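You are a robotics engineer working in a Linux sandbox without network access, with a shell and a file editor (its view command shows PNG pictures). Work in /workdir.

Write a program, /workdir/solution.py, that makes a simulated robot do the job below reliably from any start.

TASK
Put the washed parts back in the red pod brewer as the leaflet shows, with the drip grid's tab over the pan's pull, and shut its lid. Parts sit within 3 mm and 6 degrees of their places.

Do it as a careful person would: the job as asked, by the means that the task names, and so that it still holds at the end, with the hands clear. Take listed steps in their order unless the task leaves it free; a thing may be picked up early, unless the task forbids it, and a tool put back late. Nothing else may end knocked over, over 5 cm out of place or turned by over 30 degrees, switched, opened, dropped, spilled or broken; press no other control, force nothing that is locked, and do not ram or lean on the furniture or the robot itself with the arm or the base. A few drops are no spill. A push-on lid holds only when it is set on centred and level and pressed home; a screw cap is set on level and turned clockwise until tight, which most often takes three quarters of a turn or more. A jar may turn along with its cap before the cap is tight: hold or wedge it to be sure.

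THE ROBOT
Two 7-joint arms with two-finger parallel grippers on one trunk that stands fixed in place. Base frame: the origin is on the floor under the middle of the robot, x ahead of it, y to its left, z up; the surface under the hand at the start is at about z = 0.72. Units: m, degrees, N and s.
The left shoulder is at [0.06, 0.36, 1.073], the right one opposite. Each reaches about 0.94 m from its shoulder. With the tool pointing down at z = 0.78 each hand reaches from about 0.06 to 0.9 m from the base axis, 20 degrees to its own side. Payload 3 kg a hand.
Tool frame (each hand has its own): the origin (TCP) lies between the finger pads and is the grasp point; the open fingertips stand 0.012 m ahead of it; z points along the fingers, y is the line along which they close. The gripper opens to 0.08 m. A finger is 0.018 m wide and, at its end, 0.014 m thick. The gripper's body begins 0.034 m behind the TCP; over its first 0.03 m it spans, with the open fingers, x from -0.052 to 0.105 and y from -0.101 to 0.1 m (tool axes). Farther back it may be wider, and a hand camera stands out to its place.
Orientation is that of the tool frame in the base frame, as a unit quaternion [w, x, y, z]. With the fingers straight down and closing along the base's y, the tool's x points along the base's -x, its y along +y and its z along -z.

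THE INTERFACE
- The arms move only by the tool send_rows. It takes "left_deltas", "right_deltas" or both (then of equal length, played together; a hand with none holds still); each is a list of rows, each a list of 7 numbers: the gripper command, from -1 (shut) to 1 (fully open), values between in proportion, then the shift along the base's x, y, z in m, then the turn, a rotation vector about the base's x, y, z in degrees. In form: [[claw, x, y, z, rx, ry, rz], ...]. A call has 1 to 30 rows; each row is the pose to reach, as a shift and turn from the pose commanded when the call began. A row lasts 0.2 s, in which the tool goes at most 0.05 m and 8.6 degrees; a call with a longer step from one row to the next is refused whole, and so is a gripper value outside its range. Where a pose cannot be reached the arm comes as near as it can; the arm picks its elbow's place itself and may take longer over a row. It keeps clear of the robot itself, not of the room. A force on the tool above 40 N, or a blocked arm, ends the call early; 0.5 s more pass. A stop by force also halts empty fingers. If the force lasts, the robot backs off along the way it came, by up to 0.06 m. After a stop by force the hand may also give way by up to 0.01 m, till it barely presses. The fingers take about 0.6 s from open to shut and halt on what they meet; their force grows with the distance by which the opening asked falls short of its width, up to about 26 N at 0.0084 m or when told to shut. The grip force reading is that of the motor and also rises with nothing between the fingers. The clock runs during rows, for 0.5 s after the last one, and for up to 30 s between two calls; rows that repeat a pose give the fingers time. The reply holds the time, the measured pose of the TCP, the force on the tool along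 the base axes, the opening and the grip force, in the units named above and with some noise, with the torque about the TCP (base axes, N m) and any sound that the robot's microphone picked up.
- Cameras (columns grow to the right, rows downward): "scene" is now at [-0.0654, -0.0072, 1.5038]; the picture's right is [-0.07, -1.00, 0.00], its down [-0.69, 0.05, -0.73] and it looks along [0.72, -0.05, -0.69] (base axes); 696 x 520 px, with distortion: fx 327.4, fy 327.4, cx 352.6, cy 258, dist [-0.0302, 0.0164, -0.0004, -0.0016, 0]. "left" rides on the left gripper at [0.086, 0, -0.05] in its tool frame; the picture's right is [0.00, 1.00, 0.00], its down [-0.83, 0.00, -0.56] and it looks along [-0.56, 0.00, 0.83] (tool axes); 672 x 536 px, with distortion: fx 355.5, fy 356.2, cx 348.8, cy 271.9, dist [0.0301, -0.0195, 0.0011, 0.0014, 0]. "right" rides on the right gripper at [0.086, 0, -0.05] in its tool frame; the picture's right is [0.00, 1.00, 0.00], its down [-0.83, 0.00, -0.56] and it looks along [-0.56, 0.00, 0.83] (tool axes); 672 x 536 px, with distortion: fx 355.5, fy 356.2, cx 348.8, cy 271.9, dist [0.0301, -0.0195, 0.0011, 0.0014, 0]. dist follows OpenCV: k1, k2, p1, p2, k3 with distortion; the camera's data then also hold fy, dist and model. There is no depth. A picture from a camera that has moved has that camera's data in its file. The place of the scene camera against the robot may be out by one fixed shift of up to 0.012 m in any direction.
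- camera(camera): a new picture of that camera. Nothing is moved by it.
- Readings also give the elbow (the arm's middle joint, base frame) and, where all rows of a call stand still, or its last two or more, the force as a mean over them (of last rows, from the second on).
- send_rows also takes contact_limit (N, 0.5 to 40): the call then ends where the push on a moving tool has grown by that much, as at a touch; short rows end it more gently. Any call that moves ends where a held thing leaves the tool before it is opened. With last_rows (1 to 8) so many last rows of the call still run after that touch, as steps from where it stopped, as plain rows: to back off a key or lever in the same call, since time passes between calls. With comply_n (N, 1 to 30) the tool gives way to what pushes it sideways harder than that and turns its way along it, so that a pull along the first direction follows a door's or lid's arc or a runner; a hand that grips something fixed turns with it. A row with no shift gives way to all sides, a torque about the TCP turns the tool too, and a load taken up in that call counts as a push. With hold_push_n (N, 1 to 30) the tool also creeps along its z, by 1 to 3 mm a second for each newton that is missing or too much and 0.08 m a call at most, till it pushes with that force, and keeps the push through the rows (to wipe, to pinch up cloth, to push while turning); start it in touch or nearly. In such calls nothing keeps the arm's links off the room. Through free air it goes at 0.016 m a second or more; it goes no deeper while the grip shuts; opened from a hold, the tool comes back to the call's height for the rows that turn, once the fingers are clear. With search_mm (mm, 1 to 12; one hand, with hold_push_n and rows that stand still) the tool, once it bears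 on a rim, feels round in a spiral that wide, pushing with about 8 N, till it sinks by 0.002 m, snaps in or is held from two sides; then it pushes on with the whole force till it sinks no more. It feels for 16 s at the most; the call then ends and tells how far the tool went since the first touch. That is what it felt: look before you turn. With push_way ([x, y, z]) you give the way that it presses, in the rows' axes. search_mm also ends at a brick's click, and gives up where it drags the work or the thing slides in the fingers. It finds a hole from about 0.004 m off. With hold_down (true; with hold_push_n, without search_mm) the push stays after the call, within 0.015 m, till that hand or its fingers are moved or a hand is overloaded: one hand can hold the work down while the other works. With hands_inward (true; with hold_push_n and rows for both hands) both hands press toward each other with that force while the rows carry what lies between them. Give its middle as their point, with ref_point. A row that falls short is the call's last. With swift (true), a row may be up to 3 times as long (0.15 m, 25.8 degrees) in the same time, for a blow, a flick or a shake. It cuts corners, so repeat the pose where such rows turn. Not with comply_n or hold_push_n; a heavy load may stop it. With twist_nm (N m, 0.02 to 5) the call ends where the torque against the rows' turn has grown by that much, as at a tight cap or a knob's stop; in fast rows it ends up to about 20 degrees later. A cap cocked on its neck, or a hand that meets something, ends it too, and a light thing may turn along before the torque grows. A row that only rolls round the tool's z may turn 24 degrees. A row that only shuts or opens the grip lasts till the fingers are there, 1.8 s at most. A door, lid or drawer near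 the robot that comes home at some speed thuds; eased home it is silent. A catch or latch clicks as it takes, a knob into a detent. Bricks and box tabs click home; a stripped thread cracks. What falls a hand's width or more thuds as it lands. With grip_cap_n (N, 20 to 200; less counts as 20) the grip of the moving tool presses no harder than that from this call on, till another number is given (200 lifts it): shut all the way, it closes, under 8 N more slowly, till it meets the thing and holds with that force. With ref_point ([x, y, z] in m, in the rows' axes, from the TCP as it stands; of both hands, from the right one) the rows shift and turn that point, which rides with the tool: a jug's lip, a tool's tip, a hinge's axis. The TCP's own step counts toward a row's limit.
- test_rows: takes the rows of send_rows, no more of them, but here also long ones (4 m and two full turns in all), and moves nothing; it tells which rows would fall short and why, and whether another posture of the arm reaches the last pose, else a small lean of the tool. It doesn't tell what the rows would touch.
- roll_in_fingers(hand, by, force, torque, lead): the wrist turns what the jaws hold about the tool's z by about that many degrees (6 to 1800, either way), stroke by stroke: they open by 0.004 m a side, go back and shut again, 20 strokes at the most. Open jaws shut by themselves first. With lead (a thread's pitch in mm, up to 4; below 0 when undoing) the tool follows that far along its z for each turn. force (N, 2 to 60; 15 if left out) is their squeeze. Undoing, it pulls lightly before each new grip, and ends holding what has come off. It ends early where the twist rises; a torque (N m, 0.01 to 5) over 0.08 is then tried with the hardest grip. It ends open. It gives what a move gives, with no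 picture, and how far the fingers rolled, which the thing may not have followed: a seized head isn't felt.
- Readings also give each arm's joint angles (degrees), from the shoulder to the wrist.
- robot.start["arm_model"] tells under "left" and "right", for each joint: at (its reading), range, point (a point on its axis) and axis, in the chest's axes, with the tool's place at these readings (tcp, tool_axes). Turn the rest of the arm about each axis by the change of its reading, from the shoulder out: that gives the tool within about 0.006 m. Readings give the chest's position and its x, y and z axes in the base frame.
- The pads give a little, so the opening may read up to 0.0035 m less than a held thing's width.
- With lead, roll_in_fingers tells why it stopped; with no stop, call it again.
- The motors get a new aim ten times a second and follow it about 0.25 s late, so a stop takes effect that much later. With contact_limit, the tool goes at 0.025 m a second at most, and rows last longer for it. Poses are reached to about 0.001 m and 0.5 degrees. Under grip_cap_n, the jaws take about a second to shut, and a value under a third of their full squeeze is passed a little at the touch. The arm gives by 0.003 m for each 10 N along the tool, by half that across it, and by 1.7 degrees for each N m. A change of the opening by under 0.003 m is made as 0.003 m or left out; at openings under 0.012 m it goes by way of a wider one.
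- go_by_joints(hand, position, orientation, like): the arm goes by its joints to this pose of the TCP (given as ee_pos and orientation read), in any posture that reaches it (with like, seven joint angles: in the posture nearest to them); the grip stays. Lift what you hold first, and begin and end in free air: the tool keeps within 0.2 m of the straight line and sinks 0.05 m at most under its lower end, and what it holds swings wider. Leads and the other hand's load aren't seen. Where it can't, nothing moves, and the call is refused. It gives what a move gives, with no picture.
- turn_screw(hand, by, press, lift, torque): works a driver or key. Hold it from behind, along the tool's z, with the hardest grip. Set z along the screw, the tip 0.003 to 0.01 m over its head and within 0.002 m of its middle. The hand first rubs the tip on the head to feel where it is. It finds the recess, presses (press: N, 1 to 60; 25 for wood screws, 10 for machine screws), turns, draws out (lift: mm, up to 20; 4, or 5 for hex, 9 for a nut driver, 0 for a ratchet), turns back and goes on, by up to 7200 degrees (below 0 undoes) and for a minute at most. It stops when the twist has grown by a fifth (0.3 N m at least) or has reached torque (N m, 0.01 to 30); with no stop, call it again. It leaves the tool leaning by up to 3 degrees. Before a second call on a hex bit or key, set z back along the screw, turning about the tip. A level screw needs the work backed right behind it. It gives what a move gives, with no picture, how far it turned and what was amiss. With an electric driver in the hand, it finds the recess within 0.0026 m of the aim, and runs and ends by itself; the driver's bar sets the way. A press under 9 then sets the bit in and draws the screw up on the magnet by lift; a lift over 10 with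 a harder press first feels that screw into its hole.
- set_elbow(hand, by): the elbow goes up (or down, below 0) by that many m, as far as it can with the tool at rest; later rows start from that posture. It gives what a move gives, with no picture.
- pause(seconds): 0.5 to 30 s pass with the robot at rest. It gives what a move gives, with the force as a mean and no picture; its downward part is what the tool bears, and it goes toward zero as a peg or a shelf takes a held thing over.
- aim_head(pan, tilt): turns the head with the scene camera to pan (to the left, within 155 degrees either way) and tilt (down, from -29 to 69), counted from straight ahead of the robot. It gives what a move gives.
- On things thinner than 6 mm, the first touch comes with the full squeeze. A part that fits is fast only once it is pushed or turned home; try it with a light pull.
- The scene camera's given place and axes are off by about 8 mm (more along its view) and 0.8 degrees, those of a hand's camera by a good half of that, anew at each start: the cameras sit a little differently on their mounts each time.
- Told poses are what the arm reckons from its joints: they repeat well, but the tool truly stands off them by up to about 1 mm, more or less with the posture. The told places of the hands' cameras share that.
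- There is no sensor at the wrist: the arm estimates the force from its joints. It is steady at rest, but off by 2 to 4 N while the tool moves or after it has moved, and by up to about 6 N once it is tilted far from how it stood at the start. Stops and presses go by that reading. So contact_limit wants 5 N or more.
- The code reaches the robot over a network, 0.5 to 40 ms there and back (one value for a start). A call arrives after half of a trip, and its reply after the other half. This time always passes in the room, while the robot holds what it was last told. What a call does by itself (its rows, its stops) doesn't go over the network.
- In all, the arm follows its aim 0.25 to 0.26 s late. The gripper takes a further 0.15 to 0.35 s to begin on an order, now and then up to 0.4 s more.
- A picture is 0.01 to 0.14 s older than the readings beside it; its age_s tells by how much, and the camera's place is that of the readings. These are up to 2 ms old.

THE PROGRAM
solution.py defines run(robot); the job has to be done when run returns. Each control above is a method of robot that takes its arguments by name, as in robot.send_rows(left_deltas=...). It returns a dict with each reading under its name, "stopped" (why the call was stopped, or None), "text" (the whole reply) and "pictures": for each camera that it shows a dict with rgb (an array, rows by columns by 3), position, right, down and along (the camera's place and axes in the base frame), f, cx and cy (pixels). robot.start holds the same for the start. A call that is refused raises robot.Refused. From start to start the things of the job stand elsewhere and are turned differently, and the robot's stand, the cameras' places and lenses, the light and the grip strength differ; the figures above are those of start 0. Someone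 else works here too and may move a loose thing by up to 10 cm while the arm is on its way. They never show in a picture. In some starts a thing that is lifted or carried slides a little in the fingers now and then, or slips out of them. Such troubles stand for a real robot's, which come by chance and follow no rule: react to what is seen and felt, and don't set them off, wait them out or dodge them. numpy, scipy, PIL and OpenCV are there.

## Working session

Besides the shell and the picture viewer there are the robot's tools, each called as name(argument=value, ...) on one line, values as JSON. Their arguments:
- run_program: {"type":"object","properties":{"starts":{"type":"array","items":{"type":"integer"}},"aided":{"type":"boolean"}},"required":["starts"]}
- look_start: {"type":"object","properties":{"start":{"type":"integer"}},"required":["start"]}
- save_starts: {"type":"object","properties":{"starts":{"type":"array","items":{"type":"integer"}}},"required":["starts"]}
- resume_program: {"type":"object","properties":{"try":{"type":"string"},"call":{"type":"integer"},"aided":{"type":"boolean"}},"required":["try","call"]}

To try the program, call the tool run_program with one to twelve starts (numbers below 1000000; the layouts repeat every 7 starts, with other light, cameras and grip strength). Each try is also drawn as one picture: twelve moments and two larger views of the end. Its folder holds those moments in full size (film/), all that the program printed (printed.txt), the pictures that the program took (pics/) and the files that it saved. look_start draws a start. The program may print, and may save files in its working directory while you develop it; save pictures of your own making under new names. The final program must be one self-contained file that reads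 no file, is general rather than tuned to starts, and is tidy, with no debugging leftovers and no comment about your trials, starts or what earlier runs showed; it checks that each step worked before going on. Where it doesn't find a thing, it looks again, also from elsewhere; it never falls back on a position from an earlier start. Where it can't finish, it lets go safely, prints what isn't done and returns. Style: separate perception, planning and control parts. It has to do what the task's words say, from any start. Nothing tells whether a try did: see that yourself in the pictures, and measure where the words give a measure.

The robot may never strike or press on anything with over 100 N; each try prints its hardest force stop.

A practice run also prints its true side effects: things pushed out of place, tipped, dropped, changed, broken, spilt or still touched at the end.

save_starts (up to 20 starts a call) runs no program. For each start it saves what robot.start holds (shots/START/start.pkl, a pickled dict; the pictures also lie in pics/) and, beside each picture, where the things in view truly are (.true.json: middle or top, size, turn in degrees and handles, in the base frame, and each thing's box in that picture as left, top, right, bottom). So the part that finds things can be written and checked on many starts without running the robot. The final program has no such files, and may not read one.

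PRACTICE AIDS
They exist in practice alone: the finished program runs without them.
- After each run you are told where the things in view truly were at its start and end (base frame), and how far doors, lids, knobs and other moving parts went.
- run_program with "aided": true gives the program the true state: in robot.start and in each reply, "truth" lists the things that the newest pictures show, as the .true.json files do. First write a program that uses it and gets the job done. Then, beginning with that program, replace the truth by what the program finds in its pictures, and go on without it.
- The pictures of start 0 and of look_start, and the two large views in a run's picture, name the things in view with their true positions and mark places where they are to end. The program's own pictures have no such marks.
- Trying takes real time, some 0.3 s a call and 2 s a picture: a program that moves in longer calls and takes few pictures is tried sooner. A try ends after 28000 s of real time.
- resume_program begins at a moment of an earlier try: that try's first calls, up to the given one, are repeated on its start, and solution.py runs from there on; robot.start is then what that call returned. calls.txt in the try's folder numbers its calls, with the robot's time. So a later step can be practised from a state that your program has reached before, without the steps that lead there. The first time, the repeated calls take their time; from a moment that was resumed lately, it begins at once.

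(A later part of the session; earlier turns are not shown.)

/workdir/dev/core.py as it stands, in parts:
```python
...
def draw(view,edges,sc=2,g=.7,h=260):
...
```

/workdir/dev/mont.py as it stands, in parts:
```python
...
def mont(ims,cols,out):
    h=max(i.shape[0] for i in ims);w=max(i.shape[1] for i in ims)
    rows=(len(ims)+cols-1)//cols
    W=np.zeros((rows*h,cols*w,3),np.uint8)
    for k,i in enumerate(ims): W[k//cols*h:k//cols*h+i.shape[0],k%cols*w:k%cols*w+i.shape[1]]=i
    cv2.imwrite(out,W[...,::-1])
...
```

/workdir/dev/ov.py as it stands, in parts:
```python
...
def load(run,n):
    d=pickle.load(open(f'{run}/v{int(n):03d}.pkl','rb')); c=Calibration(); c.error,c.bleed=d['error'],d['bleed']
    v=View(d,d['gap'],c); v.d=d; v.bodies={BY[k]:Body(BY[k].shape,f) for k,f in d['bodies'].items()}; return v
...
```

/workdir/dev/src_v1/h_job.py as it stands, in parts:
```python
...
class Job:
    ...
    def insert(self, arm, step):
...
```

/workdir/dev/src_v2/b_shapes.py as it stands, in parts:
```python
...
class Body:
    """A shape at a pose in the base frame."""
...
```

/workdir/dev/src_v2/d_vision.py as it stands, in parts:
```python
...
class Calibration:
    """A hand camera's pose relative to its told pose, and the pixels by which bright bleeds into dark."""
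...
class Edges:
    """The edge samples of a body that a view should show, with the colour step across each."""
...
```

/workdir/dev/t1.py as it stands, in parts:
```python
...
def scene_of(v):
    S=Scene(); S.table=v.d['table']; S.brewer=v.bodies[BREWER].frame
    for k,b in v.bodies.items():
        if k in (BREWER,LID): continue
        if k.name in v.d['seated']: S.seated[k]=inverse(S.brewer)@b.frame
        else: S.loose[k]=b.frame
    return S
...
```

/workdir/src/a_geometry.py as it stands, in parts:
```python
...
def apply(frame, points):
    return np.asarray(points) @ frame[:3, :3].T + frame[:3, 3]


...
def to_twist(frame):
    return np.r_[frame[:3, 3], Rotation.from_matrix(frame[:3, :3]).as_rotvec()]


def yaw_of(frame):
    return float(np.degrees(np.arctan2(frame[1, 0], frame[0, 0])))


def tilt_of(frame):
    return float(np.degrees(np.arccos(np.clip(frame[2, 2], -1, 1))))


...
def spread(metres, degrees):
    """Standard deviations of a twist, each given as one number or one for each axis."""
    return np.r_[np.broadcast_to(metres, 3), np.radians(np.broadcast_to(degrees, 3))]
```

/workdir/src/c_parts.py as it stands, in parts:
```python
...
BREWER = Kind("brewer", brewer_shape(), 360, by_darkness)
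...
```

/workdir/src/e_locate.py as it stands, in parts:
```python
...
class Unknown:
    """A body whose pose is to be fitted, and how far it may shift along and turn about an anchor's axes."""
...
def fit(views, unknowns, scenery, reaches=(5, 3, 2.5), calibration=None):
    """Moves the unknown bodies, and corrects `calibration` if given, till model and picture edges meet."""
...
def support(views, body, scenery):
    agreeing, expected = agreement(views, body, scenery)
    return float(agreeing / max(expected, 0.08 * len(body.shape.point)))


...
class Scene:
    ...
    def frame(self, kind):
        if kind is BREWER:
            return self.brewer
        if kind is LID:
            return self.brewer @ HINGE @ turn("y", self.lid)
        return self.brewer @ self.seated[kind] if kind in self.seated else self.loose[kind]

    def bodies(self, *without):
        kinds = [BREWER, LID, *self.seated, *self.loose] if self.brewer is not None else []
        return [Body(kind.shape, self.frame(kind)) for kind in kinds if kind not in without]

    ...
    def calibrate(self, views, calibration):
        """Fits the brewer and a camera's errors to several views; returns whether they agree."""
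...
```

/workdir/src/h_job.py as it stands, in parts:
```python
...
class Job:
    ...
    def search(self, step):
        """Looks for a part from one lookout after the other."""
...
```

View /workdir/dev/m.png

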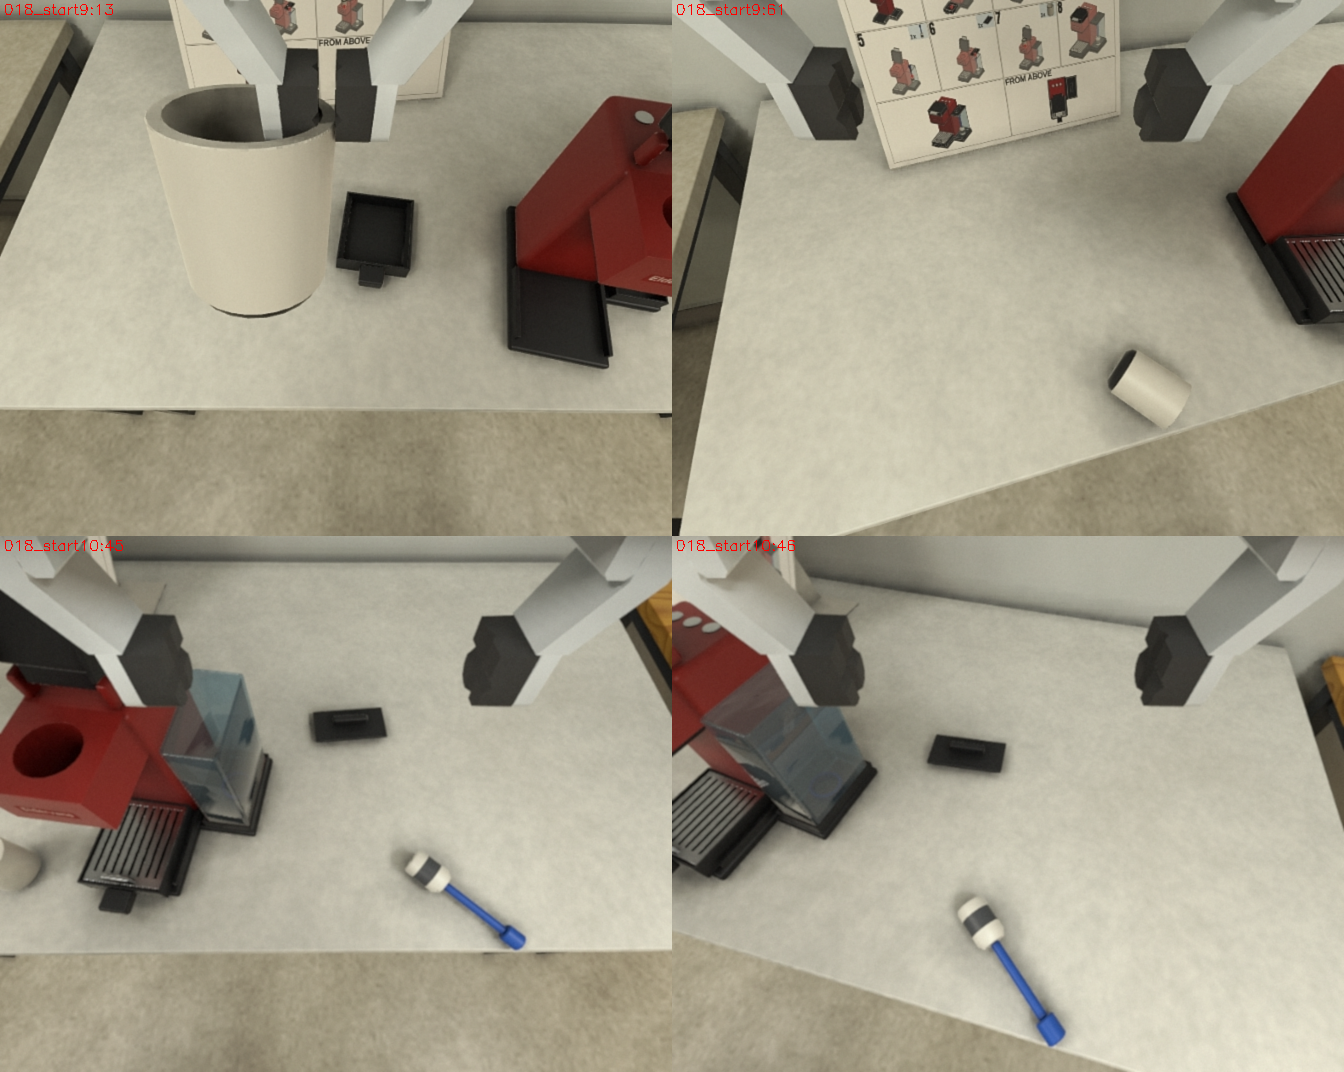

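```bash
cd /workdir && cat > dev/t4.py <<'E'
import sys; sys.path.insert(0,'/workdir/dev')
from t1 import *
def views_of(run,ns):
    c=Calibration(); V=[load(run,n) for n in ns]
    for v in V: v.calibration=c
    return V,c
if __name__=='__main__':
    V,c=views_of('/workdir/runs/018_start8',range(6,11))
    S=scene_of(V[-1]); S.loose={}
    print(S.brewer[:3,3],yaw_of(S.brewer))
    ims=[draw(v,[Edges(v,Body(BREWER.shape,S.brewer),S.bodies(BREWER)).search(2.5)],1,.7,0) for v in V]
    for i in range(3):
        t=time.time(); print(S.calibrate(V,c),[round(support([v],Body(BREWER.shape,S.brewer),S.bodies(BREWER)),2) for v in V],to_twist(c.error)*F,S.brewer[:3,3]*1e3,time.time()-t)
        if i==0: ims2=[draw(v,[Edges(v,Body(BREWER.shape,S.brewer),S.bodies(BREWER)).search(2.5)],1,.7,0) for v in V]
    mont(ims[2:]+ims2[2:],3,'/workdir/dev/m.png')
E
python3 dev/t4.py
```

```text
[0.73 0.01 0.72] -6.018468226370416
True [0.93, 0.95, 0.88, 0.62, 0.93] [-6.85  7.74 -3.29  0.28  0.66  0.51] [730.56   8.81 724.68] 0.37626099586486816
True [0.93, 0.95, 0.88, 0.62, 0.91] [-6.83  7.87 -3.35  0.29  0.65  0.52] [730.55   8.83 724.78] 0.36078357696533203
True [0.93, 0.95, 0.88, 0.62, 0.91] [-6.83  7.89 -3.36  0.3   0.65  0.52] [730.54   8.84 724.79] 0.3475465774536133
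```

View /workdir/dev/m.png

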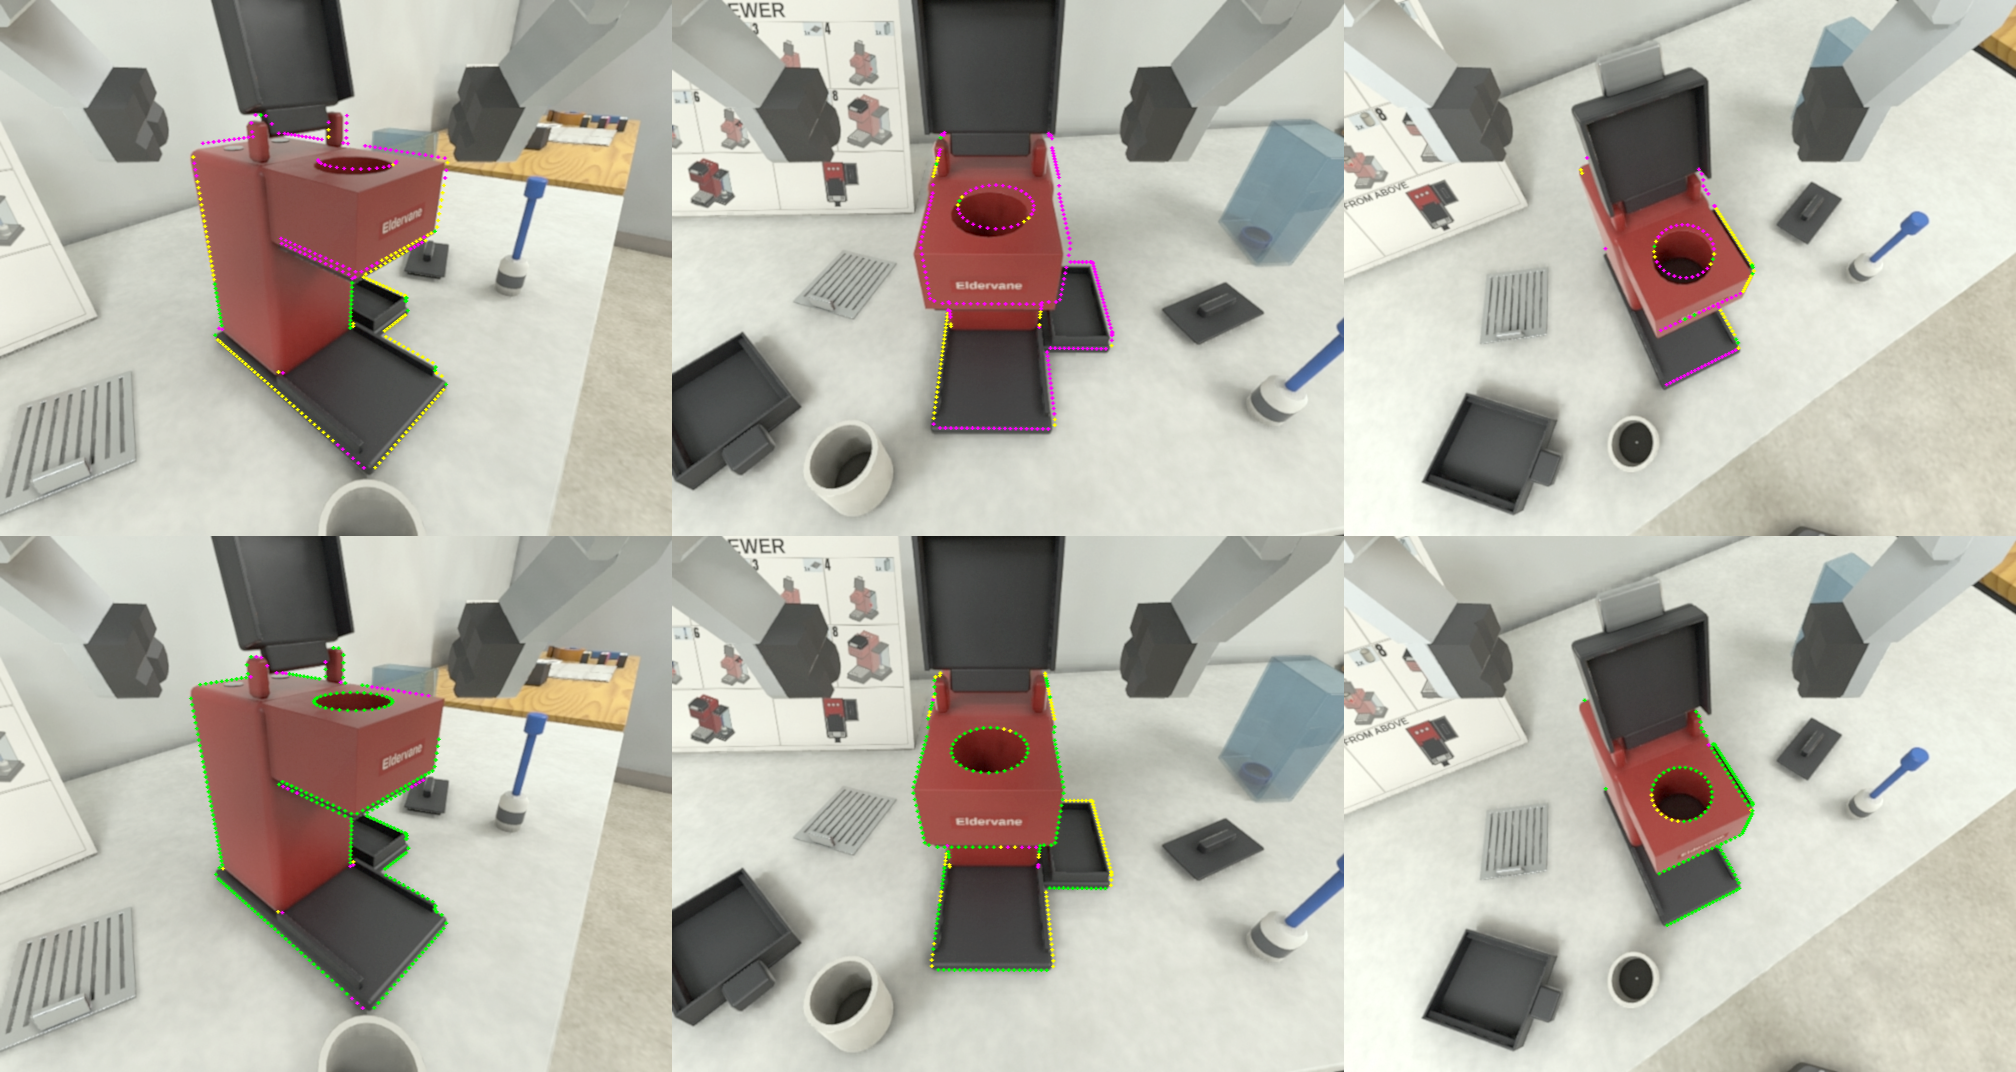

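```bash
cd /workdir && cat > dev/t5.py <<'E'
import sys; sys.path.insert(0,'/workdir/dev')
from t4 import *
for s in (2,4,6,7,8,9,10,11,12,13,14,15):
  for first in (1,6):
    o=5 if s in (2,15) else 0
    run=f'/workdir/runs/018_start{s}'
    out=[]
    for sz in (0.003,0.00003):
        V,c=views_of(run,range(first+o,first+o+5)); S=scene_of(V[-1]); S.loose={}; S.brewer[2,3]=0.72
        b=Body(BREWER.shape,S.brewer)
        fit(V,[Unknown(b,spread((.02,.02,sz),(.1,.1,5)))],S.bodies(BREWER),(18,12,8,5,3,2.5),c)
        t=[t for n,t in V[-1].d['truth'].items() if n.endswith('brewer')][0]
        out.append(f"{[round(support([v],b,S.bodies(BREWER)),2) for v in V]} {(to_twist(c.error)*F).round(1)} z{b.frame[2,3]*1e3-720:.1f} {((apply(b.frame,BREWER.middle)-t['centre'])*1e3).round(1)[:2]}")
    print(s,first,' | '.join(out))
E
python3 dev/t5.py
```

```text
2 1 [0.98, 0.88, 0.86, 0.96, 0.98] [ 0.8  0.5  6.6 -0.1 -0.1  0.6] z0.3 [1.2 0.6] | [0.98, 0.88, 0.86, 0.96, 0.98] [ 0.9  0.2  6.8 -0.2 -0.1  0.6] z-0.0 [1.2 0.6]
2 6 [0.83, 0.92, 0.88, 0.92, 0.98] [-1.  -0.2  7.3  0.   0.3 -0.4] z-0.3 [0.2 0.7] | [0.83, 0.92, 0.88, 0.92, 0.98] [-1.   0.1  7.1  0.   0.3 -0.4] z-0.0 [0.2 0.7]
4 1 [0.87, 0.91, 0.83, 0.94, 0.96] [-0.9  4.6 -3.7 -0.3  0.  -0. ] z0.4 [-0.5  0.8] | [0.87, 0.91, 0.82, 0.94, 0.96] [-0.8  4.1 -3.5 -0.4  0.   0. ] z0.0 [-0.5  0.7]
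4 6 [0.88, 0.92, 0.91, 0.94, 0.98] [-0.6  5.7  6.3  0.2  0.2 -0.2] z-0.3 [-0.7  0.1] | [0.87, 0.92, 0.91, 0.95, 0.98] [-0.5  6.1  6.1  0.3  0.1 -0.2] z-0.0 [-0.7  0.1]
6 1 [0.88, 0.93, 0.85, 0.96, 0.97] [ 3.  -0.8  3.6 -0.1  0.1  0.5] z0.4 [ 0.5 -0.2] | [0.88, 0.93, 0.85, 0.96, 0.97] [ 3.1 -1.3  3.8 -0.1  0.1  0.5] z-0.0 [ 0.5 -0.2]
6 6 [0.94, 0.95, 0.91, 0.95, 0.97] [ 4.7 -0.4  0.4 -0.  -0.1 -0.3] z-0.6 [-0.1  0.9] | [0.94, 0.95, 0.91, 0.95, 0.97] [ 4.7  0.2  0.   0.  -0.1 -0.3] z-0.0 [-0.1  0.9]
7 1 [0.84, 0.89, 0.86, 0.94, 0.94] [-1.  -3.9 -3.1 -0.2  0.1  0. ] z-0.2 [-1.1 -0.4] | [0.84, 0.89, 0.86, 0.94, 0.94] [-1.1 -3.6 -3.3 -0.1  0.1  0. ] z0.0 [-1.1 -0.4]
7 6 [0.86, 0.96, 0.91, 0.96, 0.97] [ 5.   1.4 11.3  0.1  0.6 -0.1] z0.8 [ 0.  -0.3] | [0.87, 0.97, 0.89, 0.96, 0.97] [ 4.9  0.4 11.7 -0.   0.6 -0.1] z0.0 [ 0.  -0.4]
8 1 [0.84, 0.86, 0.88, 0.94, 0.98] [ 0.3 -0.8 -0.8 -0.3  0.  -0. ] z0.3 [ 1.4 -1.1] | [0.84, 0.86, 0.88, 0.94, 0.98] [ 0.4 -1.2 -0.6 -0.3  0.  -0. ] z0.0 [ 1.4 -1. ]
8 6 [0.94, 0.96, 0.89, 0.62, 0.91] [-6.9  7.7 -3.3  0.3  0.7  0.5] z4.7 [-1.2 -1.1] | [0.91, 0.84, 0.53, 0.71, 0.92] [-8.2  2.3 -0.3 -0.1  0.9  0.4] z0.0 [-1.4 -1.1]
9 1 [0.82, 0.89, 0.83, 0.93, 0.94] [-3.8 -4.1 -5.3 -0.5  0.2  0.3] z0.2 [-0.3 -2.3] | [0.82, 0.88, 0.83, 0.93, 0.94] [-3.7 -4.3 -5.2 -0.5  0.2  0.3] z0.0 [-0.3 -2.3]
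9 6 [0.82, 0.92, 0.88, 0.94, 0.99] [-0.3 -1.5 -3.7  0.2  0.4 -0.2] z0.7 [-0.5 -0.6] | [0.81, 0.92, 0.88, 0.94, 0.99] [-0.4 -2.5 -3.3  0.1  0.5 -0.3] z0.0 [-0.5 -0.7]
10 1 [0.88, 0.9, 0.83, 0.96, 0.91] [ 2.1  5.8 -3.6  0.1 -0.4  0.2] z0.6 [0.3 0.1] | [0.88, 0.9, 0.83, 0.96, 0.91] [ 2.2  5.1 -3.2  0.  -0.4  0.2] z0.0 [0.3 0.1]
10 6 [0.86, 0.96, 0.91, 0.96, 0.98] [ 0.4  3.6 -4.5  0.5  0.2 -0.2] z0.1 [-0.9 -0.1] | [0.86, 0.96, 0.91, 0.96, 0.99] [ 0.4  3.5 -4.4  0.5  0.2 -0.2] z-0.0 [-0.9 -0.1]
11 1 [0.86, 0.91, 0.82, 0.95, 0.96] [ 1.3 -1.  -5.3  0.1  0.4  0.2] z0.6 [0.2 1. ] | [0.85, 0.91, 0.81, 0.95, 0.96] [ 1.5 -1.7 -5.   0.   0.4  0.2] z0.0 [0.2 1. ]
11 6 [0.88, 0.94, 0.92, 0.95, 0.97] [  0.8   4.4 -11.    0.1   0.1   0. ] z0.3 [ 0.1 -0.1] | [0.88, 0.94, 0.92, 0.95, 0.97] [  0.8   4.1 -10.9   0.1   0.1   0. ] z0.0 [ 0.1 -0.1]
12 1 [0.86, 0.86, 0.83, 0.94, 0.95] [-2.7 -0.5  2.6 -0.  -0.5  0.6] z-1.6 [-0.6  0.3] | [0.85, 0.86, 0.77, 0.94, 0.96] [-3.2  1.4  1.8  0.1 -0.4  0.6] z-0.0 [-0.5  0.4]
12 6 [0.9, 0.96, 0.94, 0.94, 0.98] [-1.1  1.  -1.5  0.3 -0.   0.1] z-0.7 [-0.3  0.6] | [0.87, 0.96, 0.94, 0.95, 1.0] [-0.9  1.9 -1.9  0.4 -0.   0.1] z-0.0 [-0.3  0.6]
13 1 [0.88, 0.91, 0.86, 0.95, 0.97] [ 3.8 -2.5  5.1  0.2 -0.4 -0.3] z-0.9 [-1.1  1.6] | [0.88, 0.91, 0.87, 0.96, 0.97] [ 3.5 -1.5  4.6  0.3 -0.3 -0.4] z-0.0 [-1.   1.6]
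13 6 [0.96, 0.95, 0.9, 0.96, 0.96] [ 0.8 -3.3 -3.3 -0.1 -0.2 -0.1] z-0.8 [-0.9  0. ] | [0.96, 0.95, 0.91, 0.96, 0.97] [ 0.9 -2.3 -3.8 -0.  -0.3 -0.1] z-0.0 [-0.9  0.1]
14 1 [0.84, 0.9, 0.85, 0.94, 0.94] [ 4.  -3.4 -2.7  0.3  0.  -0.2] z0.8 [-0.9 -0.8] | [0.84, 0.89, 0.81, 0.94, 0.94] [ 4.3 -4.4 -2.3  0.2 -0.  -0.2] z-0.0 [-1.  -0.8]
14 6 [0.89, 0.92, 0.93, 0.96, 0.99] [  1.5  -1.5 -12.2  -0.5  -0.2  -0.1] z-0.8 [-0.3  0.4] | [0.88, 0.92, 0.93, 0.96, 0.99] [  1.6  -0.6 -12.7  -0.5  -0.2  -0.1] z-0.0 [-0.3  0.5]
15 1 [0.75, 0.91, 0.88, 0.97, 0.98] [ 0.9  3.3 -2.7  0.  -0.2  0.3] z-0.2 [0.2 0.3] | [0.74, 0.91, 0.88, 0.97, 0.97] [ 0.8  3.5 -2.8  0.1 -0.1  0.3] z-0.0 [0.2 0.3]
15 6 [0.96, 0.94, 0.89, 0.94, 0.99] [-3.   3.3 -5.8 -0.2  0.1 -0.2] z-0.1 [-0.3  0.4] | [0.96, 0.95, 0.89, 0.94, 0.99] [-3.   3.4 -5.9 -0.2  0.1 -0.2] z0.0 [-0.3  0.4]
```

```bash
cd /workdir && cat > dev/t6.py <<'E'
import sys; sys.path.insert(0,'/workdir/dev')
from t4 import *
run='/workdir/runs/018_start8'
for n in range(1,18):
    v=load(run,n); print(n,v.d['side'],[(t['centre'],t['yaw']) for k,t in v.d['truth'].items() if k.endswith('brewer')])
for drop in range(5):
    V,c=views_of(run,range(6,11)); S=scene_of(V[-1]); S.loose={}; S.brewer[2,3]=0.72
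    b=Body(BREWER.shape,S.brewer)
    fit(V[:drop]+V[drop+1:],[Unknown(b,spread((.02,.02,.003),(.1,.1,5)))],S.bodies(BREWER),(18,12,8,5,3,2.5),c)
    print(drop,[round(support([v],b,S.bodies(BREWER)),2) for v in V],(to_twist(c.error)*F).round(1),b.frame[:3,3]*1e3)
E
python3 dev/t6.py; grep -n -E '^(3[0-9]|4[0-9]|5[0-9]) ' runs/018_start8/joints.txt; python3 -c "
import json,glob
for f in sorted(glob.glob('/workdir/runs/018_start8/pics/*.json'))[:14]: print(f[-20:],json.load(open(f)).get('age_s'))"
```

```text
1 right [([0.728, -0.026, 0.833], -96.0)]
2 right [([0.728, -0.026, 0.833], -96.0)]
3 right [([0.728, -0.026, 0.833], -96.0)]
4 right [([0.728, -0.026, 0.833], -96.0)]
5 right [([0.728, -0.026, 0.833], -96.0)]
6 left [([0.728, -0.026, 0.833], -96.0)]
7 left [([0.728, -0.026, 0.833], -96.0)]
8 left [([0.728, -0.026, 0.833], -96.0)]
9 left [([0.728, -0.026, 0.833], -96.0)]
10 left [([0.728, -0.026, 0.833], -96.0)]
11 left [([0.728, -0.026, 0.833], -96.0)]
12 left [([0.728, -0.026, 0.833], -96.0)]
13 left [([0.728, -0.026, 0.833], -96.0)]
14 left [([0.728, -0.026, 0.833], -96.0)]
15 left [([0.728, -0.026, 0.833], -96.0)]
16 right [([0.728, -0.026, 0.833], -96.0)]
17 right [([0.728, -0.026, 0.833], -96.0)]
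0 [0.26, 0.97, 0.89, 0.76, 0.77] [-6.6  8.8 -4.1  0.4  0.5  0.3] [729.86   8.85 725.34]
1 [0.95, 0.62, 0.89, 0.73, 0.98] [-8.8  6.6 -3.   0.3  0.8  0.5] [729.57   8.45 723.34]
2 [0.92, 0.96, 0.43, 0.78, 0.97] [-7.6  5.2 -0.5  0.2  0.8  0.4] [730.38   9.06 721.12]
3 [0.95, 0.96, 0.89, 0.28, 0.97] [-5.7  7.1 -3.   0.2  0.6  0.5] [731.24   8.59 724.42]
4 [0.92, 0.96, 0.89, 0.73, 0.86] [-6.6  8.6 -3.6  0.4  0.6  0.5] [730.33   9.   725.37]
9:33 v5 right [ 0.67 -0.44  1.03] h 20 lean 0 [-0.1, 13.8, -7.9, 106.7, 2.0, 60.0, -28.7] [0.2148, -0.3719, 1.3601] [ 0.7 -0.9  2.8]
10:35 v5 left [0.67 0.44 1.03] h -20 lean 0 [-3.9, 13.7, -3.9, 106.8, 1.2, 59.6, -28.5] [0.2138, 0.3759, 1.3611] [ 1.2  0.5 -0.5]
11:37 v5 left [0.58 0.26 1.09] h -0 lean 8 [7.3, 0.8, 3.2, 113.1, 1.2, 74.2, 10.1] [0.1461, 0.344, 1.3881] [ 1.2 -0.6 -1.7]
12:42 v6 left [0.72 0.14 1.04] h -86 lean 8 [5.2, 27.7, 14.1, 86.8, 1.4, 63.4, -68.8] [0.275, 0.32, 1.3159] [1.7 0.1 0. ]
13:46 v7 left [0.63 0.14 0.97] h -51 lean 28 [1.8, 11.8, 20.2, 128.5, 31.5, 18.8, -58.7] [0.2, 0.327, 1.366] [2.5 0.9 0.7]
14:49 v8 left [0.59 0.02 1.03] h -6 lean 12 [28.2, 11.0, 5.4, 114.1, -9.3, 44.5, 33.9] [0.181, 0.2868, 1.368] [ 1.4  0.3 -0.1]
15:52 v9 left [0.65 0.06 1.13] h -31 lean 8 [21.9, 25.8, 7.1, 73.1, -3.5, 89.5, -2.5] [0.2521, 0.2719, 1.322] [ 0.2  1.1 -2.4]
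8/pics/000_left.json 0.022
/pics/000_right.json 0.041
/pics/000_scene.json 0.048
/pics/006_right.json 0.037
/pics/009_right.json 0.043
/pics/011_right.json 0.019
/pics/014_right.json 0.038
/pics/016_right.json 0.034
8/pics/021_left.json 0.023
8/pics/024_left.json 0.02
8/pics/026_left.json 0.04
8/pics/029_left.json 0.026
8/pics/031_left.json 0.035
8/pics/035_left.json 0.035
```

```bash
cd /workdir && cat > dev/t7.py <<'E'
import sys; sys.path.insert(0,'/workdir/dev')
from t4 import *
def trial(run,first,fs,sz,dk=0,dc=(0,0)):
    V,c=views_of(run,range(first,first+5)); S=scene_of(V[-1]); S.loose={}; S.brewer[2,3]=0.72
    for v in V: v.focal=v.focal*fs; v.lens=v.lens+[dk,0,0,0,0]; v.centre=v.centre+dc
    b=Body(BREWER.shape,S.brewer)
    fit(V,[Unknown(b,spread((.02,.02,sz),(.1,.1,5)))],S.bodies(BREWER),(18,12,8,5,3,2.5,2.5),c)
    E=[Edges(v,b,S.bodies(BREWER)).search(2.5) for v in V]
    o=np.concatenate([e.offset[e.found] for e in E])
    print(run[-6:],first,fs,dk,dc,[round(support([v],b,S.bodies(BREWER)),2) for v in V],(to_twist(c.error)*F).round(1),b.frame[:3,3]*1e3,'mad %.3f'%np.median(np.abs(o)),'tilt %.2f'%tilt_of(b.frame))
    return V
for run,first in (('/workdir/runs/018_start8',6),('/workdir/runs/018_start12',1),('/workdir/runs/018_start11',6)):
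  for fs in (.98,.99,1,1.01,1.02): V=trial(run,first,fs,.003)
  for dk in (-.02,.02): trial(run,first,1,.003,dk)
  for dc in ((5,0),(-5,0),(0,5),(0,-5)): trial(run,first,1,.003,0,dc)
  print(V[0].focal/1.02,V[0].centre,V[0].lens,V[0].rgb.shape)
E
python3 dev/t7.py
```

```text
start8 6 0.98 0 (0, 0) [0.76, 0.96, 0.87, 0.47, 0.94] [-8.1  6.6  2.5  0.1  0.9  0.5] [730.95   8.81 724.33] mad 0.400 tilt 0.04
start8 6 0.99 0 (0, 0) [0.91, 0.96, 0.89, 0.53, 0.93] [-7.4  7.2 -0.4  0.2  0.8  0.5] [730.78   8.79 724.49] mad 0.290 tilt 0.02
start8 6 1 0 (0, 0) [0.94, 0.96, 0.89, 0.62, 0.91] [-6.9  7.7 -3.3  0.3  0.7  0.5] [730.56   8.81 724.68] mad 0.241 tilt 0.06
start8 6 1.01 0 (0, 0) [0.94, 0.96, 0.89, 0.69, 0.91] [-6.4  8.3 -6.2  0.4  0.5  0.5] [730.29   8.9  724.84] mad 0.240 tilt 0.13
start8 6 1.02 0 (0, 0) [0.92, 0.96, 0.89, 0.72, 0.87] [-5.9  8.7 -9.1  0.5  0.4  0.5] [730.03   8.99 724.86] mad 0.265 tilt 0.18
start8 6 1 -0.02 (0, 0) [0.54, 0.96, 0.89, 0.53, 0.91] [-7.6  8.  -2.1  0.3  0.8  0.4] [730.52   8.75 724.74] mad 0.295 tilt 0.10
start8 6 1 0.02 (0, 0) [0.56, 0.96, 0.89, 0.78, 0.67] [-5.6  8.7 -4.9  0.4  0.4  0.6] [730.16   9.12 725.35] mad 0.253 tilt 0.16
start8 6 1 0 (5, 0) [0.58, 0.97, 0.88, 0.79, 0.62] [-5.1  8.5 -4.3  0.3  1.   0.6] [730.21   8.89 725.28] mad 0.305 tilt 0.12
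start8 6 1 0 (-5, 0) [0.62, 0.94, 0.89, 0.52, 0.97] [-8.3  7.7 -3.1  0.3  0.2  0.4] [730.42   9.11 724.58] mad 0.304 tilt 0.13
start8 6 1 0 (0, 5) [0.87, 0.92, 0.86, 0.66, 0.9] [-7.   9.6 -3.7 -0.2  0.7  0.4] [730.5    9.17 725.56] mad 0.329 tilt 0.16
start8 6 1 0 (0, -5) [0.93, 0.96, 0.88, 0.5, 0.95] [-6.9  5.8 -2.8  0.8  0.7  0.6] [730.66   8.69 723.5 ] mad 0.291 tilt 0.02
[355.5 356.2] [348.8 271.9] [ 0.03 -0.02  0.    0.    0.  ] (536, 672, 3)
tart12 1 0.98 0 (0, 0) [0.81, 0.85, 0.83, 0.95, 0.88] [-1.7  0.3  8.2 -0.  -0.7  0.6] [693.87  -6.   719.18] mad 0.272 tilt 0.07
tart12 1 0.99 0 (0, 0) [0.84, 0.86, 0.83, 0.94, 0.94] [-2.2 -0.2  5.4 -0.  -0.6  0.6] [693.78  -5.97 718.78] mad 0.186 tilt 0.07
tart12 1 1 0 (0, 0) [0.86, 0.86, 0.83, 0.94, 0.95] [-2.7 -0.5  2.6 -0.  -0.5  0.6] [693.66  -5.91 718.37] mad 0.169 tilt 0.08
tart12 1 1.01 0 (0, 0) [0.82, 0.86, 0.82, 0.93, 0.95] [-3.1 -0.8 -0.1  0.  -0.4  0.7] [693.51  -5.86 718.02] mad 0.246 tilt 0.12
tart12 1 1.02 0 (0, 0) [0.79, 0.86, 0.77, 0.81, 0.85] [-3.7 -0.7 -2.9  0.1 -0.3  0.6] [693.35  -5.84 717.97] mad 0.327 tilt 0.14
tart12 1 1 -0.02 (0, 0) [0.67, 0.86, 0.82, 0.94, 0.96] [-2.3 -1.5  4.3 -0.1 -0.6  0.7] [693.87  -5.98 717.58] mad 0.221 tilt 0.09
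tart12 1 1 0.02 (0, 0) [0.68, 0.86, 0.82, 0.94, 0.96] [-3.1  0.   1.1  0.  -0.4  0.6] [693.52  -5.78 719.05] mad 0.206 tilt 0.13
tart12 1 1 0 (5, 0) [0.67, 0.85, 0.81, 0.94, 0.95] [-2.2 -0.5  2.6  0.   0.1  0.6] [693.57  -6.06 718.43] mad 0.270 tilt 0.05
tart12 1 1 0 (-5, 0) [0.68, 0.85, 0.8, 0.92, 0.95] [-3.1 -1.1  2.8 -0.1 -1.2  0.6] [693.85  -5.77 717.98] mad 0.250 tilt 0.14
tart12 1 1 0 (0, 5) [0.85, 0.86, 0.77, 0.93, 0.95] [-2.9  1.4  1.6 -0.6 -0.5  0.7] [693.43  -5.66 719.81] mad 0.270 tilt 0.13
tart12 1 1 0 (0, -5) [0.84, 0.9, 0.83, 0.93, 0.95] [-2.4 -2.5  3.4  0.5 -0.6  0.6] [693.94  -6.13 717.15] mad 0.229 tilt 0.11
[355.5 356.2] [348.8 271.9] [ 0.03 -0.02  0.    0.    0.  ] (536, 672, 3)
tart11 6 0.98 0 (0, 0) [0.81, 0.95, 0.91, 0.94, 0.99] [-0.7  4.2 -5.2 -0.   0.4  0. ] [706.95  -2.8  720.43] mad 0.210 tilt 0.08
tart11 6 0.99 0 (0, 0) [0.86, 0.95, 0.92, 0.96, 0.99] [ 0.1  4.3 -8.1  0.   0.2  0. ] [706.88  -2.86 720.32] mad 0.152 tilt 0.08
tart11 6 1 0 (0, 0) [0.88, 0.94, 0.92, 0.95, 0.97] [  0.8   4.4 -11.    0.1   0.1   0. ] [706.77  -2.91 720.24] mad 0.130 tilt 0.08
tart11 6 1.01 0 (0, 0) [0.86, 0.94, 0.92, 0.94, 0.96] [  1.5   4.8 -14.    0.2  -0.    0. ] [706.63  -2.93 720.31] mad 0.180 tilt 0.06
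tart11 6 1.02 0 (0, 0) [0.86, 0.94, 0.92, 0.93, 0.94] [  2.    5.1 -16.9   0.2  -0.1   0. ] [706.54  -2.94 720.32] mad 0.246 tilt 0.05
tart11 6 1 -0.02 (0, 0) [0.64, 0.94, 0.93, 0.94, 0.99] [ -0.4   4.5 -10.    0.1   0.3  -0.1] [706.69  -2.94 720.09] mad 0.171 tilt 0.04
tart11 6 1 0.02 (0, 0) [0.59, 0.94, 0.92, 0.93, 0.97] [  1.6   4.8 -12.    0.1  -0.    0.2] [706.84  -2.73 720.63] mad 0.193 tilt 0.08
tart11 6 1 0 (5, 0) [0.6, 0.95, 0.91, 0.94, 0.85] [  2.    4.7 -11.4   0.1   0.6   0.2] [706.95  -3.02 720.63] mad 0.212 tilt 0.10
tart11 6 1 0 (-5, 0) [0.79, 0.93, 0.92, 0.94, 0.99] [ -0.6   4.5 -10.8   0.1  -0.4  -0. ] [706.59  -2.63 720.18] mad 0.188 tilt 0.05
tart11 6 1 0 (0, 5) [0.88, 0.94, 0.92, 0.93, 0.99] [  1.1   6.4 -11.8  -0.5   0.1   0. ] [706.76  -2.76 721.49] mad 0.221 tilt 0.04
tart11 6 1 0 (0, -5) [0.86, 0.95, 0.89, 0.94, 0.96] [  0.4   3.1 -10.6   0.7   0.2   0.1] [706.7   -2.96 719.38] mad 0.179 tilt 0.07
[355.5 356.2] [348.8 271.9] [ 0.03 -0.02  0.    0.    0.  ] (536, 672, 3)
```

```bash
cd /workdir && for s in 2 9 13; do grep -B4 'fingers met' runs/018_start$s/printed.txt | cut -c1-200; done; grep -A28 -m1 'PLAN water tank' runs/018_start15/printed.txt | cut -c1-200; grep -A16 'track True 0.87 (0.6613' runs/018_start15/printed.txt | cut -c1-200; grep -h 'feel True' runs/018*/printed.txt | wc -l; grep -h 'feel False' runs/018*/printed.txt | wc -l
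```

```text
PLAN drip pan at (0.7508,0.1895,0.7198) yaw -8.8 tilt 0: ('drip pan', 'left', 'w 0.004 heading 81 lean 0 stop', '(0.7078,0.1687,0.7197) yaw -20.0 tilt 0') 1.5s
[v19 t=123] follow drip pan True 0.83 [ 0.4 -0.4 -0.  -0.1]
[v20 t=125] follow drip pan True 0.94 [ 0.1  0.1 -0.2  0.1]
  feel True [0.8 0.2 0.7] short [ 0.7 -0.4 16.5]
Setback: the fingers met something at the drip pan.
PLAN drip pan at (0.7496,0.1887,0.7208) yaw -8.8 tilt 0: ('drip pan', 'left', 'w 0.031 heading -9 lean 18 stop', None) 0.3s
[v14 t=95] follow drip pan True 0.98 [ 0.5  0.1 -0.3  0.1]
[v15 t=97] follow drip pan True 0.93 [0.7 0.2 0.1 0. ]
  feel True [0.1 2.  2.8] short [-3.3  0.4 12. ]
Setback: the fingers met something at the drip pan.
UNWIND left
[v29 t=160] follow water tank True 0.79 [ 0.4 -1.1  0.   0.8]
[v30 t=162] follow water tank True 0.85 [ 0.8  0.4 -0.1  0. ]
  feel True [0.7 0.2 1.7] short [ 0.1 -0.3  3.2]
Setback: the fingers met something at the water tank.
PLAN water tank at (0.8603,-0.3848,0.7203) yaw -3.0 tilt 0: ('water tank', 'right', 'w 0.003 heading 87 lean 15 stop', None) 0.5s
UNWIND left
[v37 t=217] follow water tank True 1.00 [ 1.5  0.3 -0.3 -0.2]
[v38 t=218] follow water tank True 1.00 [-0.2 -0.   0.1 -0. ]
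  feel False [ 1.7 -0.6  0.4] short [ 0.6 -0.7 -0. ]
  gap 0.0029
[v39 t=231] (brewer 0.75 [1.6 0.1 0.4]) held 0.69 hold [-1.5  0.2 -0.4  0.  -0.2  0.3] at [-0.4  0.1 30.6 -0.1 -0.3 -0.5] ERR [-0.2  0.6  8.9] tilt 0.0/0
[v40 t=233] (brewer 0.65 [-0.1  0.2 -0.2]) held 0.69 hold [-1.5  0.2 -0.4  0.  -0.2  0.3] at [-0.   0.3 18.1  0.2  0.2  0. ] ERR [0.3 0.5 9.2] tilt 0.0/0
  feel True [-1.5  0.  -0.7] short [-0.3 -0.4  9.9]
[v41 t=235] (brewer 0.58 [-0.  -0.1  0.3]) held 0.72 hold [-0.8  0.3  0.1 -0.1  0.1 -0.1] at [ 0.2 -0.9  8.3 -0.1  0.   0.6] ERR [-0.8  0.7  8.8] tilt 0.0/0
[v42 t=237] (brewer 0.65 [ 0.3  0.1 -0.4]) held 0.66 hold [-1.5  0.1 -0.4  0.  -0.2  0.3] at [-0.3 -0.3 17.5 -0.   0.2  0.1] ERR [0.2 1.2 9.6] tilt 0.0/0
  feel True [-0.5 -0.9 -1.3] short [-0.3  0.2 10. ]
[v43 t=238] (brewer 0.63 [-0.  -0.3  0.1]) held 0.72 hold [-0.9  0.3  0.1 -0.1 -0.1 -0.1] at [-0.1 -0.8  8.4 -0.2  0.2  0.6] ERR [ 0.3 -0.1  8.7] tilt 0.0/0
[v44 t=240] (brewer 0.63 [ 0.1  0.4 -0.1]) held 0.54 hold [-0.9  0.3  0.1 -0.1 -0.1 -0.1] at [-0.5 -1.  16.7 -0.3  0.2  0.6] ERR [0.1 0.  8.8] tilt 0.0/0
[v45 t=242] (brewer 0.65 [-0.1 -0.  -0. ]) held 0.67 hold [-1.5  0.2 -0.  -0.  -0.3  0.4] at [ 0.7  0.6 17.3  0.2  0.1 -0.3] ERR [0.  0.8 8.3] tilt 0.0/0
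[v46 t=243] (brewer 0.65 [ 0.1 -0.1 -0. ]) held 0.70 hold [-1.5  0.2 -0.  -0.  -0.3  0.4] at [ 1.   0.7 18.6  0.3  0.1 -0.3] ERR [0.5 0.6 8.6] tilt 0.0/0
[v47 t=245] (brewer 0.65 [-0.   0.   0.1]) held 0.70 hold [-1.5  0.2 -0.  -0.  -0.3  0.4] at [ 1.   0.2 18.2  0.5  0.1 -0.3] ERR [0.3 0.9 9.2] tilt 0.0/0
  feel True [-3.4 -0.7 -3.5] short [-0.6  0.7 10.2]
[v48 t=248] (brewer 0.55 [ 0.1 -0.1  0.1]) held 0.65 hold [-1.6  0.3 -0.2 -0.2 -0.2  0.5] at [ 0.7  0.3  9.3 -0.1  0.2  0. ] ERR [0.4 0.7 9.5] tilt 0.0/0
[v49 t=250] (brewer 0.65 [-0.2 -0.1  0. ]) held 0.68 hold [-1.6  0.3 -0.  -0.1 -0.2  0.4] at [ 0.8 -0.1 18.5  0.1 -0.1 -0.3] ERR [-0.2  1.1  9.7] tilt 0.0/0
[v50 t=251] (brewer 0.65 [ 0.   0.  -0.1]) held 0.67 hold [-1.5  0.3 -0.3 -0.  -0.2  0.3] at [-0.2 -0.5 17.7  0.  -0.4 -0.3] ERR [-0.6  0.9  8.8] tilt 0.0/0
[v51 t=253] (brewer 0.67 [0.3 0.1 0. ]) held 0.66 hold [-1.6  0.1 -0.4  0.1 -0.2  0.3] at [-0.6 -0.6 18.7 -0.1 -0.  -0.3] ERR [-0.1  1.   9.8] tilt 0.0/0
[v52 t=255] (brewer 0.64 [-0.2  0.2 -0. ]) held 0.63 hold [-1.6  0.1 -0.4  0.1 -0.2  0.3] at [-0.8  0.1 17.6 -0.2 -0.2 -0.2] ERR [0.2 1.1 9.7] tilt 0.0/0
  feel True [ 0.6 -1.1 -2.4] short [-0.4  0.3  9.8]
[v53 t=256] (brewer 0.57 [-0.  -0.4  0.1]) held 0.73 hold [-1.6  0.1 -0.4  0.1 -0.2  0.3] at [-0.4 -0.4  9.1 -0.  -0.2 -0.2] ERR [0.6 1.  9.4] tilt 0.0/0
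[v54 t=258] (brewer 0.65 [-0.2  0.1 -0.2]) held 0.32 hold [-1.6  0.1 -0.4  0.1 -0.2  0.3] at [-1.4  0.7 17.5 -0.3 -0.1 -0.1] ERR [-0.6  0.5  8.5] tilt 0.0/1
[v55 t=260] (brewer 0.64 [0.1 0.4 0.1]) held 0.50 hold [-1.6  0.1 -0.4  0.1 -0.2  0.3] at [-0.9  0.7 17.6 -0.2  0.1 -0.2] ERR [-0.5  0.8  9.7] tilt 0.0/0
[v56 t=261] (brewer 0.66 [ 0.3 -0.2 -0.2]) held 0.66 hold [-1.4  0.1 -0.3  0.   0.   0.2] at [-0.5  0.5 17.8 -0.6  0.4 -0.1] ERR [0.6 0.8 8.6] tilt 0.4/1
[v57 t=263] (brewer 0.64 [-0.1 -0.2  0.2]) held 0.68 hold [-1.4  0.2 -0.3 -0.   0.2  0.3] at [ 0.4  0.4 18.   0.  -0.1 -0. ] ERR [-0.3  0.7  9. ] tilt 0.0/0
track True 0.87 (0.6613,-0.0043,0.7201) yaw -5.8 tilt 0
[v85 t=327] (brewer 0.00 [0. 0. 0.]) held 0.90 hold [ 1.5  0.5 10.   0.  -0.3  0. ] at [ -23.8 -289.1   11.9   -0.6    0.8    5.3] ERR [-0.3  0.2 -0.9] tilt 0.3/1
  feel False [ 0.3  0.  -2.4] short [-0.3  0.4  0.1]

PLAN water tank at (0.6400,-0.3843,0.7199) yaw 0.0 tilt 0: ('water tank', 'right', 'w 0.003 heading 90 lean 15 stop', None) 0.4s
[v86 t=339] follow water tank True 0.98 [-0.2  0.9  0.2  0.5]
[v87 t=341] follow water tank True 1.00 [-0.2  0.1  0.2 -0. ]
  feel False [-0.4  1.7 -1.3] short [ 0.1 -0.9  0.1]
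  gap 0.0029
[v88 t=356] (brewer 0.77 [ 0.3 -0.2 -0. ]) held 0.85 hold [-0.3  0.4  0.4 -0.1  0.5 -0. ] at [-0.6  0.1 29.7  0.1  0.1  0.3] ERR [-0.5  0.3 -0.2] tilt 0.0/0
[v89 t=357] (brewer 0.67 [-0.1 -0.   0.1]) held 0.88 hold [-0.3  0.4  0.4 -0.1  0.5 -0. ] at [ 0.5  0.2 18.3  0.1  0.1  0.3] ERR [-0.5  0.3  0.4] tilt 0.0/0
  feel False [ 0.5 -1.9 -1.5] short [-0.3 -0.   0.8]
[v90 t=359] (brewer 0.58 [ 0.   0.2 -0. ]) held 0.89 hold [-0.3  0.4  0.4 -0.1  0.5 -0. ] at [ 0.1 -0.4 -0.3  0.1  0.1 -0.2] ERR [ 0.2  1.  -0.1] tilt 0.0/0
[v91 t=362] (brewer 0.94 [-0.2  0.  -0.2]) placed water tank 0.89 [ 0.5 -0.5 -0.3 -0.1 -0.  -0.4] ERR [ 0.3  0.3 -0.3] tilt 0.2/0
placed water tank 0.85 [ 0.3 -0.5 -0.1 -0.  -0.  -0.1] ERR [ 0.1  0.2 -0. ] tilt 0.0/0

PLAN water filter at (0.6254,-0.2411,0.7196) yaw 0.4 tilt 0: ('water filter', 'right', 'w 0.02 heading 45 lean 15 stop', None) 0.9s
53
225
```

save_starts(starts=[500001,612345,700002,834567,900003,123456,234567,345678,456789,987654])

```text
shots/500001: start.pkl, pics/000_scene.true.json, pics/000_right.true.json, pics/000_left.true.json
shots/612345: start.pkl, pics/000_scene.true.json, pics/000_right.true.json, pics/000_left.true.json
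shots/700002: start.pkl, pics/000_scene.true.json, pics/000_right.true.json, pics/000_left.true.json
shots/834567: start.pkl, pics/000_scene.true.json, pics/000_right.true.json, pics/000_left.true.json
shots/900003: start.pkl, pics/000_scene.true.json, pics/000_right.true.json, pics/000_left.true.json
shots/123456: start.pkl, pics/000_scene.true.json, pics/000_right.true.json, pics/000_left.true.json
shots/234567: start.pkl, pics/000_scene.true.json, pics/000_right.true.json, pics/000_left.true.json
shots/345678: start.pkl, pics/000_scene.true.json, pics/000_right.true.json, pics/000_left.true.json
shots/456789: start.pkl, pics/000_scene.true.json, pics/000_right.true.json, pics/000_left.true.json
shots/987654: start.pkl, pics/000_scene.true.json, pics/000_right.true.json, pics/000_left.true.json
```

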